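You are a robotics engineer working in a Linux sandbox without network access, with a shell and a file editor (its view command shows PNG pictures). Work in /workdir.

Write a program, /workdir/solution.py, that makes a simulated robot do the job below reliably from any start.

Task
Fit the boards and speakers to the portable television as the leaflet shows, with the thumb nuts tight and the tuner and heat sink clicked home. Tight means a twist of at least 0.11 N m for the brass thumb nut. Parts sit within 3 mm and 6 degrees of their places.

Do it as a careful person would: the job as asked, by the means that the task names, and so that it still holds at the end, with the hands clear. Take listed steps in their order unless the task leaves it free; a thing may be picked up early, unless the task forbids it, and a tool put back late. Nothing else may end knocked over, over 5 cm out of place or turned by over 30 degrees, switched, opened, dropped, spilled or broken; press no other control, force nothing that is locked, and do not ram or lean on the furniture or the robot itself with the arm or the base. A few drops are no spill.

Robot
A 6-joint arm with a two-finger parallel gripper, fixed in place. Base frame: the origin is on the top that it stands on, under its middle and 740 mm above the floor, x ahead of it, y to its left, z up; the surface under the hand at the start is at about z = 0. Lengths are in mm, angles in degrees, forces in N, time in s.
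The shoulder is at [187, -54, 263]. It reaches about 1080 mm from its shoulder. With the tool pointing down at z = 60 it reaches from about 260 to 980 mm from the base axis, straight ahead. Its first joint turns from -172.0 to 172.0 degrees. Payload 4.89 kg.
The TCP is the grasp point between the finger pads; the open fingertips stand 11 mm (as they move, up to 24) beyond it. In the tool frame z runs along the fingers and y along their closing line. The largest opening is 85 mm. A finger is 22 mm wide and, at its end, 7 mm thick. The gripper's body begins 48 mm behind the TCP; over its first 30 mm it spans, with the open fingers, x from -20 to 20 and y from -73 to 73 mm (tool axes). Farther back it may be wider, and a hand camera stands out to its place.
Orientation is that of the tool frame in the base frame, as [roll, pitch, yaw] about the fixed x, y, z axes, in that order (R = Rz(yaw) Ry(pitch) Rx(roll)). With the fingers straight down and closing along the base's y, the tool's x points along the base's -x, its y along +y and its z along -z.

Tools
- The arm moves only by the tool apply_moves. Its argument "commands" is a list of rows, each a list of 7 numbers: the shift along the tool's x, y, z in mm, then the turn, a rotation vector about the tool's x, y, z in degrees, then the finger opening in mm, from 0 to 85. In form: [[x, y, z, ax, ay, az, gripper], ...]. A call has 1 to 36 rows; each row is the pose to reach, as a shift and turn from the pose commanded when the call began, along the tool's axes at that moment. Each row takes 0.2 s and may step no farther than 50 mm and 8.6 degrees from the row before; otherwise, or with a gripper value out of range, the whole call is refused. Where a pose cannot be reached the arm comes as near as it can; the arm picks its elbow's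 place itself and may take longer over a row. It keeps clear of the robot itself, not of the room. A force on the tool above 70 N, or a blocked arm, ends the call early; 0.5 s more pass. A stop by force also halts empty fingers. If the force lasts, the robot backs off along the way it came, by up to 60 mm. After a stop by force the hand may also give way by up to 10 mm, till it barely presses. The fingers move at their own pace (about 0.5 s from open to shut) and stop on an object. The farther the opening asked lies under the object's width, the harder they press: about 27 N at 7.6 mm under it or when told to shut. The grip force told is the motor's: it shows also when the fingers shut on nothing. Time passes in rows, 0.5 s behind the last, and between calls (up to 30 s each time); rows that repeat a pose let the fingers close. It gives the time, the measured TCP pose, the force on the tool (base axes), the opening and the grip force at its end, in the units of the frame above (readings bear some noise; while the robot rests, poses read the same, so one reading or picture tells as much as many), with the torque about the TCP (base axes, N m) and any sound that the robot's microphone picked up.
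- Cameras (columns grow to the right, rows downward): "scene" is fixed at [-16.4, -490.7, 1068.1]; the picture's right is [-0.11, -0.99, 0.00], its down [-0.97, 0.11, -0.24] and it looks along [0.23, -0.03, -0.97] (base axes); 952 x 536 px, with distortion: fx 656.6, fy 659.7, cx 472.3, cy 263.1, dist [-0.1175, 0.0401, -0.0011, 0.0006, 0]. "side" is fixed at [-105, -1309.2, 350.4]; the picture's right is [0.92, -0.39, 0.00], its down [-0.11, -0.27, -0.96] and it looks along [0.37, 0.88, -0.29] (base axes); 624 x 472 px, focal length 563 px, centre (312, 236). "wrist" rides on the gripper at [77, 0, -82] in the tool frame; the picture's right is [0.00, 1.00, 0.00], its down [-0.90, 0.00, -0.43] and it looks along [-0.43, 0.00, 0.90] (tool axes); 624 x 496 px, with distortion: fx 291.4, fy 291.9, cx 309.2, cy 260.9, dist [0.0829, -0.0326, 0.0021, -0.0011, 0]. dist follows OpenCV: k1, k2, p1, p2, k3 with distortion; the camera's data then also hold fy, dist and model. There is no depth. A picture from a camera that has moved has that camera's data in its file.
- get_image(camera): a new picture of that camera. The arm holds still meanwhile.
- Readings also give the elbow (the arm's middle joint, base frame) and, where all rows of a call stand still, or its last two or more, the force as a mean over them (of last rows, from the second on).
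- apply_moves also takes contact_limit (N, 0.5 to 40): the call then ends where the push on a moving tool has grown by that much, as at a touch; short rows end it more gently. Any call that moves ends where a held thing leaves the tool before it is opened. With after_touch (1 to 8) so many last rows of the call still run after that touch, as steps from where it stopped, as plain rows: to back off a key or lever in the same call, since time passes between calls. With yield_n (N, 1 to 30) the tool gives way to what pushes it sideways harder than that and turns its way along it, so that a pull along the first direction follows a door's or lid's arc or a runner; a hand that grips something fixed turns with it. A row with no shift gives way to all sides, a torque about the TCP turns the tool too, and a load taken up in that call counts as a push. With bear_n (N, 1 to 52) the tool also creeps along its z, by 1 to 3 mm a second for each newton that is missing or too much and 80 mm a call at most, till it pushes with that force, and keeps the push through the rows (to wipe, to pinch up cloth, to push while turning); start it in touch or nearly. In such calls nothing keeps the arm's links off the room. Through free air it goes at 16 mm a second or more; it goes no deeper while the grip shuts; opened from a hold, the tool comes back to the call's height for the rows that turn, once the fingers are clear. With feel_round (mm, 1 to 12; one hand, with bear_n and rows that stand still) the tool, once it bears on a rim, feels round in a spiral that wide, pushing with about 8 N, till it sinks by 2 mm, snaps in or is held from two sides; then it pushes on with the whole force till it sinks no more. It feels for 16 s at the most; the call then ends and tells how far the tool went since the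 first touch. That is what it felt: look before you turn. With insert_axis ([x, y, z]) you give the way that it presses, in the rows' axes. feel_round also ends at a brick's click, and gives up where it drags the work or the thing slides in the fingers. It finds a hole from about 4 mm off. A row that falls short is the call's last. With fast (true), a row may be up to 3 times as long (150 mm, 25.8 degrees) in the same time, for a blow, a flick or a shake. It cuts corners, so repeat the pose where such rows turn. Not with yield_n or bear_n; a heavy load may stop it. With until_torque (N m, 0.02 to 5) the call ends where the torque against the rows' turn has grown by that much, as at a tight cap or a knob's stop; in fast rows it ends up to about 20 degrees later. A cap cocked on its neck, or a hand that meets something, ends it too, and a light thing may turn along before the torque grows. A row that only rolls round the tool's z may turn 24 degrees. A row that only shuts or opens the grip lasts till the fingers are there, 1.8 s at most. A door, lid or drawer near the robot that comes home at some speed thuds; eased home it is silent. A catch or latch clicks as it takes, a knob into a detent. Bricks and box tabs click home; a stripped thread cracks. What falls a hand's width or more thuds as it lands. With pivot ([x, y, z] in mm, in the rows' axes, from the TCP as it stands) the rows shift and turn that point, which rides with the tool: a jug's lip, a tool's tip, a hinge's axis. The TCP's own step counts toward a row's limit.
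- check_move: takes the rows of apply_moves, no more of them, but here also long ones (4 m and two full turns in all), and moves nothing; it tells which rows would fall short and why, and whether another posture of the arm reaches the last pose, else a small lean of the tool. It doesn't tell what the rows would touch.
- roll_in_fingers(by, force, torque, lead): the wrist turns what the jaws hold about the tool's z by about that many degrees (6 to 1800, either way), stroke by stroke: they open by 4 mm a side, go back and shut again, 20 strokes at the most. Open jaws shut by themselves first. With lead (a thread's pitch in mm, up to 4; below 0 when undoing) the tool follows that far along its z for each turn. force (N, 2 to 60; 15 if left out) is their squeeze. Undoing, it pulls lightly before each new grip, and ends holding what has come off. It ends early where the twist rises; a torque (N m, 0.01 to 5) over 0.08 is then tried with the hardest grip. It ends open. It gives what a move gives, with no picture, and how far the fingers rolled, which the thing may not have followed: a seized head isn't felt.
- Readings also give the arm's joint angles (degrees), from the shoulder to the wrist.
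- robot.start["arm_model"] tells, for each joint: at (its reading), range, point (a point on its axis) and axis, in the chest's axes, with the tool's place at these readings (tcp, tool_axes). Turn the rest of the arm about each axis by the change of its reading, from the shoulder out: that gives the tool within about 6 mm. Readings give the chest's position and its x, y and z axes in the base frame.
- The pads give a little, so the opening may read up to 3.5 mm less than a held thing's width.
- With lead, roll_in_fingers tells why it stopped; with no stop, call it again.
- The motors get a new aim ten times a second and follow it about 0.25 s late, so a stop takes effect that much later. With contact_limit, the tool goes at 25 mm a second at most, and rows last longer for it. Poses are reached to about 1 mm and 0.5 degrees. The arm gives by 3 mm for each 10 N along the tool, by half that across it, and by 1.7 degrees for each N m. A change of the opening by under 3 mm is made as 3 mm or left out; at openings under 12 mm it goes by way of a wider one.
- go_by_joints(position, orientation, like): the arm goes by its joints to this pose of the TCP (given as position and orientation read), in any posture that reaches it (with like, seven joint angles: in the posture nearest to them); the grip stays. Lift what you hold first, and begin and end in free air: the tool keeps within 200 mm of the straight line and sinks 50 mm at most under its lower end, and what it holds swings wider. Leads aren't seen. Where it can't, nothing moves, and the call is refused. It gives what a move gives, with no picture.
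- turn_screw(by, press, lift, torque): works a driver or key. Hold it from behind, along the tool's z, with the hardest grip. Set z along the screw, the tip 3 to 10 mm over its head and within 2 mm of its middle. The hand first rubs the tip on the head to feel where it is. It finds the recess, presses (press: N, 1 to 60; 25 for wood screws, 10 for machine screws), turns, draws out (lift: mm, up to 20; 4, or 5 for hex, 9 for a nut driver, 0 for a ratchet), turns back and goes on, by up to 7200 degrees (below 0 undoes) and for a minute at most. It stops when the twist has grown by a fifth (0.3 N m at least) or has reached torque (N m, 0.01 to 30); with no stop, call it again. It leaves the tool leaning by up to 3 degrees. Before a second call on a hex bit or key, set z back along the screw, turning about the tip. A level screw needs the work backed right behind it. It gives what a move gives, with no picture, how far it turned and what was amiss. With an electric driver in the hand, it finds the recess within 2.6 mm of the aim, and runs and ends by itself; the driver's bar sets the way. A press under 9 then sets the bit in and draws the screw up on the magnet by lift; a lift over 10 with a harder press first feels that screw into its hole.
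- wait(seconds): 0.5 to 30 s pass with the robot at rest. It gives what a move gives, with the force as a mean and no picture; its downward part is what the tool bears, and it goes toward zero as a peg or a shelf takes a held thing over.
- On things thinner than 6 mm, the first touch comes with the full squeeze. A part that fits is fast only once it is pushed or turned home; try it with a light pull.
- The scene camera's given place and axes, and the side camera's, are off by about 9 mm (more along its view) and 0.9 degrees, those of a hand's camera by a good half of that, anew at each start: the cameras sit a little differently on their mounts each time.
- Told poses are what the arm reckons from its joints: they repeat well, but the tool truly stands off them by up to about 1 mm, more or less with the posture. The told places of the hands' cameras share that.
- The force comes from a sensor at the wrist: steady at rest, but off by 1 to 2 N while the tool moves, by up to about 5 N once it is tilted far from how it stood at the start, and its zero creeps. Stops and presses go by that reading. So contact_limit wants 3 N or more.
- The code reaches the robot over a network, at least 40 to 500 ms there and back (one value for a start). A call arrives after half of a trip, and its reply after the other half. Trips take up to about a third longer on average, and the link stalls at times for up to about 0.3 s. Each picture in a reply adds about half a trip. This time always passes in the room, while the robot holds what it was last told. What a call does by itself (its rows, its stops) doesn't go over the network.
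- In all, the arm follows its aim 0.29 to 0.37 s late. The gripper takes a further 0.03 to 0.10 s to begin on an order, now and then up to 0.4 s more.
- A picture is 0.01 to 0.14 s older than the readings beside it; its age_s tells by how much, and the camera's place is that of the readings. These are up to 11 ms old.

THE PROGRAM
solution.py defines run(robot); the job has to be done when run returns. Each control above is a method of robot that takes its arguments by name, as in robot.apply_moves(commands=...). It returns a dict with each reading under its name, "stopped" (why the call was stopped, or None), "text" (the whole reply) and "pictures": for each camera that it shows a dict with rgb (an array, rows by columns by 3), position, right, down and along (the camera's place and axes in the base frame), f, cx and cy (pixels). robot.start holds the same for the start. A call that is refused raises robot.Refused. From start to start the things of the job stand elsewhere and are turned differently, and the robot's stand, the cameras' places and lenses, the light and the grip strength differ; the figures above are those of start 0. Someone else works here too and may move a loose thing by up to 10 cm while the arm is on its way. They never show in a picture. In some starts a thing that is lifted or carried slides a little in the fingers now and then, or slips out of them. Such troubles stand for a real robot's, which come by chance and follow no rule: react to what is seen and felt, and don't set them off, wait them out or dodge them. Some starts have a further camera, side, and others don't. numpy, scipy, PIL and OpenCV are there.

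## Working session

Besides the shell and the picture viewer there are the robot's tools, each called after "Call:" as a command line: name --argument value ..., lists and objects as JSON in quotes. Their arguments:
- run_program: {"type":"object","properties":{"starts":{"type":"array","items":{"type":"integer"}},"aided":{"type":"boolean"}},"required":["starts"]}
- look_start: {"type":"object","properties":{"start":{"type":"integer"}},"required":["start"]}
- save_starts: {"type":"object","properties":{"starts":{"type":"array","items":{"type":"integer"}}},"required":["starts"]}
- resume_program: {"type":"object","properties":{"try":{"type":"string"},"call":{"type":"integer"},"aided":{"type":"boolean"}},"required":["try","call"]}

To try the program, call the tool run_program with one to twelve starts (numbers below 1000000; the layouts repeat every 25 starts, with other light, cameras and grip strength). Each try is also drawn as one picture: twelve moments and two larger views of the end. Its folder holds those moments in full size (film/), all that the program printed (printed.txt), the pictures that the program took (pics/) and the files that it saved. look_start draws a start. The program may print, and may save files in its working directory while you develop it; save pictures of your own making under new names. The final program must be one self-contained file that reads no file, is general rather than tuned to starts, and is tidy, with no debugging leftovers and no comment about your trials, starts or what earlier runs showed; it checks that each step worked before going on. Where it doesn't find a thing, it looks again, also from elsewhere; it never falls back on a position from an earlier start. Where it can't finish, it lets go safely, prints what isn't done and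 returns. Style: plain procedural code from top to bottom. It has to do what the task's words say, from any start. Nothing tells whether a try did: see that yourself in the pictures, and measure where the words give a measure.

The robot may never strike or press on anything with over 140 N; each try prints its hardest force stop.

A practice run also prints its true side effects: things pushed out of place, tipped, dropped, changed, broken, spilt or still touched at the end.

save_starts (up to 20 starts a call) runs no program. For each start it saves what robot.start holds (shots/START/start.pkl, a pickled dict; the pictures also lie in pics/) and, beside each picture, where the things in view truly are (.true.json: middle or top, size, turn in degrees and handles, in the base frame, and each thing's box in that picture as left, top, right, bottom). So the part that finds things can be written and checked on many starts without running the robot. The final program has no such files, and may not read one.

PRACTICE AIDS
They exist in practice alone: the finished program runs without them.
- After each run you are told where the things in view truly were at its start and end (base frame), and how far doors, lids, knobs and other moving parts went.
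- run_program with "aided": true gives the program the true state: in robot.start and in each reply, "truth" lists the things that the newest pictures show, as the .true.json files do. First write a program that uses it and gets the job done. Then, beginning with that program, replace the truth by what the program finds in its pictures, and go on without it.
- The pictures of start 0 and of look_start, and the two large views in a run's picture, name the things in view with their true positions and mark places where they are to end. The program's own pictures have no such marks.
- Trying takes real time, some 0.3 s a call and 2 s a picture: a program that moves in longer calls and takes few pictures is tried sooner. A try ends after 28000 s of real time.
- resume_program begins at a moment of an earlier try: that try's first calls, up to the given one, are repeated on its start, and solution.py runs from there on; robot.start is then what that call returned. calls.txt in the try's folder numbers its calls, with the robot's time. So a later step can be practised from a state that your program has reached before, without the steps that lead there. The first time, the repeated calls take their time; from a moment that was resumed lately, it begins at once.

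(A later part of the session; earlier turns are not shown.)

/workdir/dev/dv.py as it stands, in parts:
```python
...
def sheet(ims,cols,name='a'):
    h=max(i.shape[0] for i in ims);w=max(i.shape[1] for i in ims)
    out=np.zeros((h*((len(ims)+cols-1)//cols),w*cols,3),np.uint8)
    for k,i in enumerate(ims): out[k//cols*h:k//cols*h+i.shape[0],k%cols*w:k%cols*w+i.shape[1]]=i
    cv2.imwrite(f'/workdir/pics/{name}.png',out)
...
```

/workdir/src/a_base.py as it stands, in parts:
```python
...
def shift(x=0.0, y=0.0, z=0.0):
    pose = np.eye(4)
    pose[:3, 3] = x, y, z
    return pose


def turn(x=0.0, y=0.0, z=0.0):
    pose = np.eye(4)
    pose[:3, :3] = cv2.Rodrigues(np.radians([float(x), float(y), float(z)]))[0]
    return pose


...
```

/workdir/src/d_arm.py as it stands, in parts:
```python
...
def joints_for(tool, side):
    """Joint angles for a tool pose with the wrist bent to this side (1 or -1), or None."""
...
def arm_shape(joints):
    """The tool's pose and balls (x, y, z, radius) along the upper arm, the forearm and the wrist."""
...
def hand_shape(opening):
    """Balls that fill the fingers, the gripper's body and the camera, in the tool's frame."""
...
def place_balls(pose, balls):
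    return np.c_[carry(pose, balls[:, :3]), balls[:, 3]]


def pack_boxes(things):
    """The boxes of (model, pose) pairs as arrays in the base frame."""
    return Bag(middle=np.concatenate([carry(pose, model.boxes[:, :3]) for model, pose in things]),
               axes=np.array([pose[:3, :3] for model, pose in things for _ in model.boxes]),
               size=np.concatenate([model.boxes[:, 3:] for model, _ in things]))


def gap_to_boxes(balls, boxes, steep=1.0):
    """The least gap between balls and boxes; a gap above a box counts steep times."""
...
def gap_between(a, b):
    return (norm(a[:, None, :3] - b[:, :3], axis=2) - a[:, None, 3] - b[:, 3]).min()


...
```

```bash
cd /workdir; cat dev/e3.py; cut -c1-130 runs/006_start0/printed.txt | sed 's/would fall short/WFS/; s/the arm would meet the robot.s body/body/'; cat dev/e5.py | head -24;  cut -c1-120 runs/007_start0/printed.txt | sed 's/would fall short/WFS/; s/the arm would meet the robot.s body/body/' | head -50
```

```text
def run(robot):
    note(robot.start)
    print(ik(S.p,S.R),robot.start['joint angles'])
    go(robot,[400,-200,250],down(0))
    for k in range(4):
        r=note(robot.apply_moves(commands=[row([400,-200,250],down(0))]*2));print('fine',r['position'],r['orientation'])
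    for d in (.2,.2,.2,.5,-.3,-.3):
        r=note(robot.apply_moves(commands=[[d,0,0,0,0,0,85]]*2));print('step',d,r['position'],r['orientation'])
    for k in range(3):
        r=note(robot.wait(seconds=.5));print('wait',r['position'],r['orientation'],r['contact_force'])
    def probe(side,yaws):
        for yaw in yaws:
            for x in (330,300,270,250,232,210,190):
                p=np.array([x,-40,40.]);R=down(yaw)
                r=robot.check_move(commands=[row([400,-200,200],down(0 if side>0 else 180) if abs(yaw)!=90 else R),row([x,-40,200],R),row(p,R)])
                q=ik(p,R,side)
                print(side,yaw,x,None if q is None else np.round(q),r['text'].replace('\n',' | ')[:400])
        print(r.keys())
    probe(1,(0,90))
    p=np.array([400,-200,250.]);R=down(180)
    q=ik(p,R,-1);print(q)
    r=note(robot.go_by_joints(position=p.tolist(),orientation=Rot.from_matrix(R).as_euler('xyz',degrees=True).tolist(),like=q.tolist()))
    print(r['text'])
    robot.get_image(camera='scene');robot.get_image(camera='side')
    probe(-1,(180,90,-90))
[-112.18367533   13.73389228    0.           88.13873229  101.87262457
   90.         -112.28367533] [-112.9, 13.5, 0.0, 88.4, 102.0, 90.0, -112.9]
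fine [400.0, -201.1, 250.6] [-180.0, 0.0, 180.0]
fine [400.2, -200.3, 249.3] [-180.0, 0.0, -179.9]
fine [400.2, -200.2, 250.6] [180.0, 0.0, 179.5]
fine [399.4, -199.2, 249.4] [-180.0, 0.0, -179.9]
step 0.2 [399.4, -199.2, 249.3] [-180.0, 0.0, -179.9]
step 0.2 [399.4, -199.2, 249.4] [-180.0, 0.0, -179.9]
step 0.2 [399.4, -199.2, 249.4] [-180.0, 0.0, -179.9]
step 0.5 [398.4, -199.9, 249.5] [-180.0, 0.0, -180.0]
step -0.3 [398.4, -199.9, 249.5] [-180.0, 0.0, -179.9]
step -0.3 [399.3, -199.1, 249.2] [-180.0, 0.0, -179.9]
wait [399.3, -199.1, 249.2] [-180.0, 0.0, -179.9] [-0.2, -0.1, 0.2]
wait [399.3, -199.1, 249.2] [-180.0, 0.0, -179.9] [-0.2, 0.1, 0.5]
wait [399.3, -199.1, 249.2] [-180.0, 0.0, -179.9] [-0.1, -0.1, 0.5]
1 0 330 [-36.  15.   0. 160. 176.  90. -36.] WFS: row 3 (row 3: body; short by 35.0 mm
1 0 300 [-41.  15.   0. 165. 180.  90. -41.] WFS: row 3 (row 3: body; short by 95.0 mm
1 0 270 [-47.  16.   0. 171. 187.  90. -47.] WFS: row 3 (row 3: body; short by 123.0 m
1 0 250 [-53.  21.   0. 175. 196.  90. -53.] WFS: row 2, 3 (row 2: body; short by 11.0
1 0 232 None WFS: row 2, 3 (row 2: body; short by 33.0 mm and 0.0 degrees; no clear po
1 0 210 None WFS: row 2, 3 (row 2: body; short by 56.0 mm and 0.0 degrees; no clear po
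1 0 190 [ -86. -120.    0.  174.   54.   90.  -86.] WFS: row 2, 3 (row 2: body; short 
1 90 330 [ -36.   15.    0.  160.  176.   90. -126.] WFS: row 3 (row 3: body; short by
1 90 300 [ -41.   15.    0.  165.  180.   90. -131.] WFS: row 3 (row 3: body; short by
1 90 270 [ -47.   16.    0.  171.  187.   90. -137.] WFS: row 3 (row 3: body; short by
1 90 250 [ -53.   21.    0.  175.  196.   90. -143.] WFS: row 3 (row 3: body; short by
1 90 232 None WFS: row 2, 3 (row 2: body; short by 22.0 mm and 0.0 degrees; no clear p
1 90 210 None WFS: row 2, 3 (row 2: body; short by 44.0 mm and 0.0 degrees; no clear p
1 90 190 [ -86. -120.    0.  174.   54.   90. -176.] WFS: row 2, 3 (row 2: body; short
dict_keys(['stopped', 'text', 'WFS', 'pictures'])
[-49.24690946  16.95773543   0.          99.9695836  -63.07268097
 -90.         -49.24690946]
t: 22.8
position: [399.5, -199.7, 250.1]
orientation: [-179.9, -0.1, -0.1]
contact_force: [-0.5, 0.0, 0.2]
ft_torque: [0.0, -0.02, 0.0]
opening: 85.0
finger_force: 0.1
joint angles: [-50.5, 16.6, 0.0, 100.5, -62.9, -89.8, -50.4]
elbow: [142.8, -89.0, 670.0]
chest position: [-0.1, 0.0, 263.0]
chest axes: [[1.0, 0.0, 0.0], [0.0, 1.0, 0.0], [0.0, 0.0, 1.0]]
-1 180 330 [-36.  27.   0. 131. -23. -90. -36.] every row is in reach
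-1 180 300 [-41.  24.   0. 136. -20. -90. -41.] every row is in reach
-1 180 270 [-47.  22.   0. 141. -17. -90. -47.] every row is in reach
-1 180 250 [-53.  20.   0. 145. -15. -90. -53.] WFS: row 2, 3 (row 2: body; short by 5
-1 180 232 [-59.  19.   0. 149. -12. -90. -59.] WFS: row 2, 3 (row 2: body; short by 2
-1 180 210 [-70.  17.   0. 153.  -9. -90. -70.] WFS: row 2, 3 (row 2: body; short by 5
-1 180 190 [-86.  16.   0. 159.  -5. -90. -86.] WFS: row 2, 3 (row 2: body; short by 7
-1 90 330 [-36.  27.   0. 131. -23. -90.  54.] every row is in reach
-1 90 300 [-41.  24.   0. 136. -20. -90.  49.] every row is in reach
-1 90 270 [-47.  22.   0. 141. -17. -90.  43.] every row is in reach
-1 90 250 [-53.  20.   0. 145. -15. -90.  37.] every row is in reach
-1 90 232 [-59.  19.   0. 149. -12. -90.  31.] WFS: row 2, 3 (row 2: body; short by 15
-1 90 210 [-70.  17.   0. 153.  -9. -90.  20.] WFS: row 2, 3 (row 2: body; short by 39
-1 90 190 [-86.  16.   0. 159.  -5. -90.   4.] WFS: row 2, 3 (row 2: body; short by 58
-1 -90 330 [ -36.   27.    0.  131.  -23.  -90. -126.] every row is in reach
-1 -90 300 [ -41.   24.    0.  136.  -20.  -90. -131.] every row is in reach
-1 -90 270 [ -47.   22.    0.  141.  -17.  -90. -137.] every row is in reach
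-1 -90 250 [ -53.   20.    0.  145.  -15.  -90. -143.] WFS: row 2, 3 (row 2: body; sho
-1 -90 232 [ -59.   19.    0.  149.  -12.  -90. -149.] WFS: row 2, 3 (row 2: body; sho
-1 -90 210 [ -70.   17.    0.  153.   -9.  -90. -160.] WFS: row 2, 3 (row 2: body; sho
-1 -90 190 [ -86.   16.    0.  159.   -5.  -90. -176.] WFS: row 2, 3 (row 2: body; sho
dict_keys(['stopped', 'text', 'WFS', 'pictures'])
def run(robot):
    t0=time.time()
    note(robot.start)
    out=[]
    def shot(tag,p,R,g=85):
        r=go(robot,p,R,g)
        q=robot.get_image(camera='wrist')
        if np.linalg.norm(S.p-p)>3: print(tag,'SHORT',np.round(S.p-p,1),r['text'][:200])
        out.append(dict(tag=tag,r={k:v for k,v in r.items() if k!='truth'},c=q['pictures']['wrist']))
    def at(tag,target,yaw,dist,ang=15,pitch=0,g=85):
        R=down(yaw,pitch); a=np.radians(ang); y=np.radians(yaw)
        c=np.array(target,float)-dist*np.array([np.sin(a)*np.cos(y),np.sin(a)*np.sin(y),-np.cos(a)])
        shot(tag,cam_pose(c,R),R,g)
    tv=[268,-440,30]
    at('tv',tv,0,280,30,20)
    at('tv',tv,0,280,-10,-20)
    at('tv',tv,-90,300,-10,-20)
    at('tv',tv,-90,280,30,20)
    for g in (85,70,56,40,25,12,0):
        shot('fingers',np.array([60,-480,150.]),down(0),g)
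    for g in (0,13,20,36,56,62,85):
        go(robot,[60,-480,32],down(0),g)
        r=go(robot,[60,-480,5],down(0),g,contact_limit=4)
        print('touch',g,r['opening'],r['position'],r['contact_force'],r['stopped'])
s [0.25 0.   0.  ] [ 0.15 -0.2  -0.1 ] [0. 0. 0.] [-77.2, 16.0, 0.0, 119.4, 135.5, 90.0, -77.2]
s [0.5 0.  0. ] [-0.1 -0.2 -0.1] [0. 0. 0.] [-77.2, 16.0, 0.0, 119.4, 135.5, 90.0, -77.2]
s [0.75 0.   0.  ] [-0.35 -0.2  -0.1 ] [0. 0. 0.] [-77.2, 16.0, 0.0, 119.4, 135.5, 90.0, -77.2]
s [1. 0. 0.] [ 0.3 -0.2 -0.1] [0. 0. 0.] [-77.3, 16.0, 0.0, 119.5, 135.5, 90.0, -77.4]
s [1.25 0.   0.  ] [ 0.05 -0.3  -0.1 ] [0. 0. 0.] [-77.3, 16.0, 0.0, 119.5, 135.5, 90.0, -77.3]
s [1.5 0.  0. ] [-0.2 -0.3 -0.1] [0. 0. 0.] [-77.3, 16.0, 0.0, 119.5, 135.5, 90.0, -77.3]
s [1.75 0.   0.  ] [-0.45 -0.3  -0.1 ] [0. 0. 0.] [-77.3, 16.0, 0.0, 119.5, 135.5, 90.0, -77.3]
s [2. 0. 0.] [-0.7 -0.3 -0.1] [0. 0. 0.] [-77.3, 16.0, 0.0, 119.5, 135.5, 90.0, -77.3]
s [2.25 0.   0.  ] [-0.25  0.1  -0.1 ] [0. 0. 0.] [-77.4, 15.9, 0.0, 119.6, 135.5, 90.0, -77.5]
s [2.5 0.  0. ] [-0.5  0.1 -0. ] [0. 0. 0.] [-77.4, 15.9, 0.0, 119.6, 135.5, 90.0, -77.5]
s [2.75 0.   0.  ] [-0.75  0.1  -0.  ] [0. 0. 0.] [-77.4, 15.9, 0.0, 119.6, 135.5, 90.0, -77.5]
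s [3. 0. 0.] [-1.   0.1 -0. ] [0. 0. 0.] [-77.4, 15.9, 0.0, 119.6, 135.5, 90.0, -77.5]
s [2.75 0.   0.  ] [-0.75  0.1  -0.  ] [0. 0. 0.] [-77.4, 15.9, 0.0, 119.6, 135.5, 90.0, -77.5]
s [2.5 0.  0. ] [-0.5  0.1 -0. ] [0. 0. 0.] [-77.4, 15.9, 0.0, 119.6, 135.5, 90.0, -77.5]
s [2.25 0.   0.  ] [-0.25  0.1  -0.  ] [0. 0. 0.] [-77.4, 15.9, 0.0, 119.6, 135.5, 90.0, -77.5]
s [2. 0. 0.] [-0.   0.1 -0. ] [0. 0. 0.] [-77.4, 15.9, 0.0, 119.6, 135.5, 90.0, -77.5]
s [1.75 0.   0.  ] [-0.65 -0.3  -0.1 ] [0.  0.  0.1] [-77.3, 16.0, 0.0, 119.5, 135.5, 90.0, -77.3]
s [1.5 0.  0. ] [-0.3 -0.2 -0.1] [0. 0. 0.] [-77.3, 16.0, 0.0, 119.5, 135.5, 90.0, -77.3]
s [1.25 0.   0.  ] [-0.05 -0.2  -0.1 ] [0. 0. 0.] [-77.3, 16.0, 0.0, 119.5, 135.5, 90.0, -77.3]
s [1. 0. 0.] [ 0.2 -0.2 -0.1] [0. 0. 0.] [-77.3, 16.0, 0.0, 119.5, 135.5, 90.0, -77.3]
s [0.75 0.   0.  ] [ 0.45 -0.2  -0.1 ] [0. 0. 0.] [-77.3, 16.0, 0.0, 119.5, 135.5, 90.0, -77.3]
s [0.5 0.  0. ] [ 0.7 -0.2 -0.1] [0. 0. 0.] [-77.3, 16.0, 0.0, 119.5, 135.5, 90.0, -77.3]
s [0.25 0.   0.  ] [-0.15 -0.4   0.1 ] [0. 0. 0.] [-77.2, 16.1, 0.0, 119.4, 135.5, 90.0, -77.2]
s [0. 0. 0.] [ 0.2 -0.4  0. ] [0. 0. 0.] [-77.2, 16.0, 0.0, 119.4, 135.5, 90.0, -77.2]
s [0.   0.   0.25] [ 0.2  -0.4  -0.25] [0. 0. 0.] [-77.2, 16.0, 0.0, 119.4, 135.5, 90.0, -77.2]
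s [0.  0.  0.5] [ 0.2 -0.4 -0.4] [0. 0. 0.] [-77.2, 16.0, 0.0, 119.4, 135.5, 90.0, -77.2]
s [0.   0.   0.75] [ 0.4  -0.2   0.25] [0. 0. 0.] [-77.2, 16.2, 0.0, 119.5, 135.7, 90.0, -77.2]
s [0. 0. 1.] [ 0.4 -0.2  0. ] [0. 0. 0.] [-77.2, 16.2, 0.0, 119.5, 135.7, 90.0, -77.2]
s [0.   0.   1.25] [ 0.4  -0.2  -0.25] [0. 0. 0.] [-77.2, 16.2, 0.0, 119.5, 135.7, 90.0, -77.2]
s [0.  0.  1.5] [ 0.5 -0.2 -0.5] [0. 0. 0.] [-77.2, 16.2, 0.0, 119.5, 135.7, 90.0, -77.2]
s [0.   0.   1.75] [ 0.4  -0.2  -0.75] [0. 0. 0.] [-77.2, 16.2, 0.0, 119.5, 135.7, 90.0, -77.2]
s [0. 0. 2.] [ 0.1 -0.2  0.2] [0. 0. 0.] [-77.2, 16.3, 0.0, 119.5, 135.8, 90.0, -77.2]
s [0.   0.   2.25] [ 0.1  -0.2  -0.15] [0. 0. 0.] [-77.2, 16.3, 0.0, 119.5, 135.8, 90.0, -77.2]
s [0.  0.  2.5] [ 0.1 -0.2 -0.4] [0. 0. 0.] [-77.2, 16.3, 0.0, 119.5, 135.8, 90.0, -77.2]
s [0.   0.   2.75] [ 0.1  -0.2  -0.65] [0. 0. 0.] [-77.2, 16.3, 0.0, 119.5, 135.8, 90.0, -77.2]
s [0. 0. 3.] [ 0.1 -0.2 -0.9] [0. 0. 0.] [-77.2, 16.3, 0.0, 119.5, 135.8, 90.0, -77.2]
s [0.   0.   2.75] [ 0.1  -0.2  -0.65] [0. 0. 0.] [-77.2, 16.3, 0.0, 119.5, 135.8, 90.0, -77.2]
s [0.  0.  2.5] [ 0.1 -0.2 -0.4] [0. 0. 0.] [-77.2, 16.3, 0.0, 119.5, 135.8, 90.0, -77.2]
s [0.   0.   2.25] [ 0.1  -0.2  -0.15] [0. 0. 0.] [-77.2, 16.3, 0.0, 119.5, 135.8, 90.0, -77.2]
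s [0. 0. 2.] [ 0.1 -0.2  0.1] [0. 0. 0.] [-77.2, 16.3, 0.0, 119.5, 135.8, 90.0, -77.2]
s [0.   0.   1.75] [ 0.1  -0.2   0.35] [0. 0. 0.] [-77.2, 16.3, 0.0, 119.5, 135.8, 90.0, -77.2]
s [0.  0.  1.5] [ 0.2 -0.3 -0.4] [0. 0. 0.] [-77.2, 16.2, 0.0, 119.5, 135.7, 90.0, -77.2]
s [0.   0.   1.25] [ 0.2  -0.3  -0.05] [0. 0. 0.] [-77.2, 16.2, 0.0, 119.5, 135.7, 90.0, -77.2]
s [0. 0. 1.] [ 0.2 -0.3  0.2] [0. 0. 0.] [-77.2, 16.2, 0.0, 119.5, 135.7, 90.0, -77.2]
s [0.   0.   0.75] [ 0.2  -0.3   0.45] [0. 0. 0.] [-77.2, 16.2, 0.0, 119.5, 135.7, 90.0, -77.2]
s [0.  0.  0.5] [ 0.2 -0.3  0.7] [0. 0. 0.] [-77.2, 16.2, 0.0, 119.5, 135.7, 90.0, -77.2]
s [0.   0.   0.25] [ 0.2  -0.1   0.05] [0. 0. 0.] [-77.2, 16.1, 0.0, 119.4, 135.5, 90.0, -77.2]
s [0. 0. 0.] [ 0.2 -0.1  0.3] [0. 0. 0.] [-77.2, 16.1, 0.0, 119.4, 135.5, 90.0, -77.2]
up [ 0.27 -0.46  0.  ] [-0.07 -0.44  0.1 ] [0. 0. 0.] [-77.2, 16.1, 0.0, 119.3, 135.4, 90.0, -77.2]
up [-0.64 -1.43  0.  ] [-0.05 -0.37  0.7 ] [0. 0. 0.] [-77.1, 16.3, 0.0, 119.2, 135.5, 90.0, -77.2]
```

```bash
cd /workdir/dev; cat > t6.py <<'E'
from dv import *
LIMITS[1,2]=175;LIMITS[0,3]=-66
for side,yaw,p in ((1,0,(330,-40,75)),(1,0,(300,-40,135)),(1,0,(270,-40,163)),(1,0,(261,-42,200)),(1,90,(252,-42,200)),(-1,180,(255,-42,200)),(-1,90,(247,-42,200)),(-1,180,(270,-40,40)),(-1,90,(250,-40,40)),(-1,90,(250,-40,120))):
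    T=shift(*p)@turn(z=yaw)@DOWN;q=joints_for(T,side)
    if q is None: print(None);continue
    tool,up,fore,wr=arm_shape(q);h=place_balls(T,hand_shape(85));st=pack_boxes([(STAND,np.eye(4))])
    print(side,yaw,p,q,np.array([gap_between(h,up),gap_between(wr,up),gap_between(h,fore),gap_to_boxes(h,st)]))
E
python3 t6.py; python3 - <<'E'
import sys; sys.path.insert(0,'/workdir/dev')
from dv import *
import cv2
ims=[]
for i in (0,8,17,20,4,11):
    s=pickle.load(open(f'/workdir/shots/{i}/start.pkl','rb'));c=s['pictures']['side'];ims.append(np.uint8(255*(c['rgb'][:,:,::-1]/255)**.7))
sheet(ims,3)
E
```

```text
1 0 (330, -40, 75) [-37.71   1.49 159.6  161.1   90.   -37.71] [103.42  38.07  95.7   72.8 ]
1 0 (300, -40, 135) [-42.74 -25.01 158.78 133.77  90.   -42.74] [ 57.87  40.36  94.73 107.7 ]
1 0 (270, -40, 163) [-49.43 -42.   158.32 116.32  90.   -49.43] [ 25.66  39.78  94.09 110.17]
1 0 (261, -42, 200) [-52.35 -49.68 153.86 104.17  90.   -52.35] [ 23.96  69.08  94.05 124.69]
1 90 (252, -42, 200) [ -55.12  -53.23  154.32  101.09   90.   -145.12] [ 28.05  65.55 108.18  96.69]
-1 180 (255, -42, 200) [-54.17  -8.17 136.24 -51.94 -90.   -54.17] [ 24.14  74.81 107.97 120.48]
-1 90 (247, -42, 200) [-56.81  -9.84 137.54 -52.29 -90.    33.19] [21.03 66.76 96.91 94.65]
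-1 180 (270, -40, 40) [-49.43  21.61 142.03 -16.36 -90.   -49.43] [ 81.    52.1  108.18  40.82]
-1 90 (250, -40, 40) [-55.33  20.05 145.88 -14.07 -90.    34.67] [61.87 29.41 96.48 14.5 ]
-1 90 (250, -40, 120) [-55.33   3.02 143.09 -33.89 -90.    34.67] [23.44 44.99 96.48 40.17]
```

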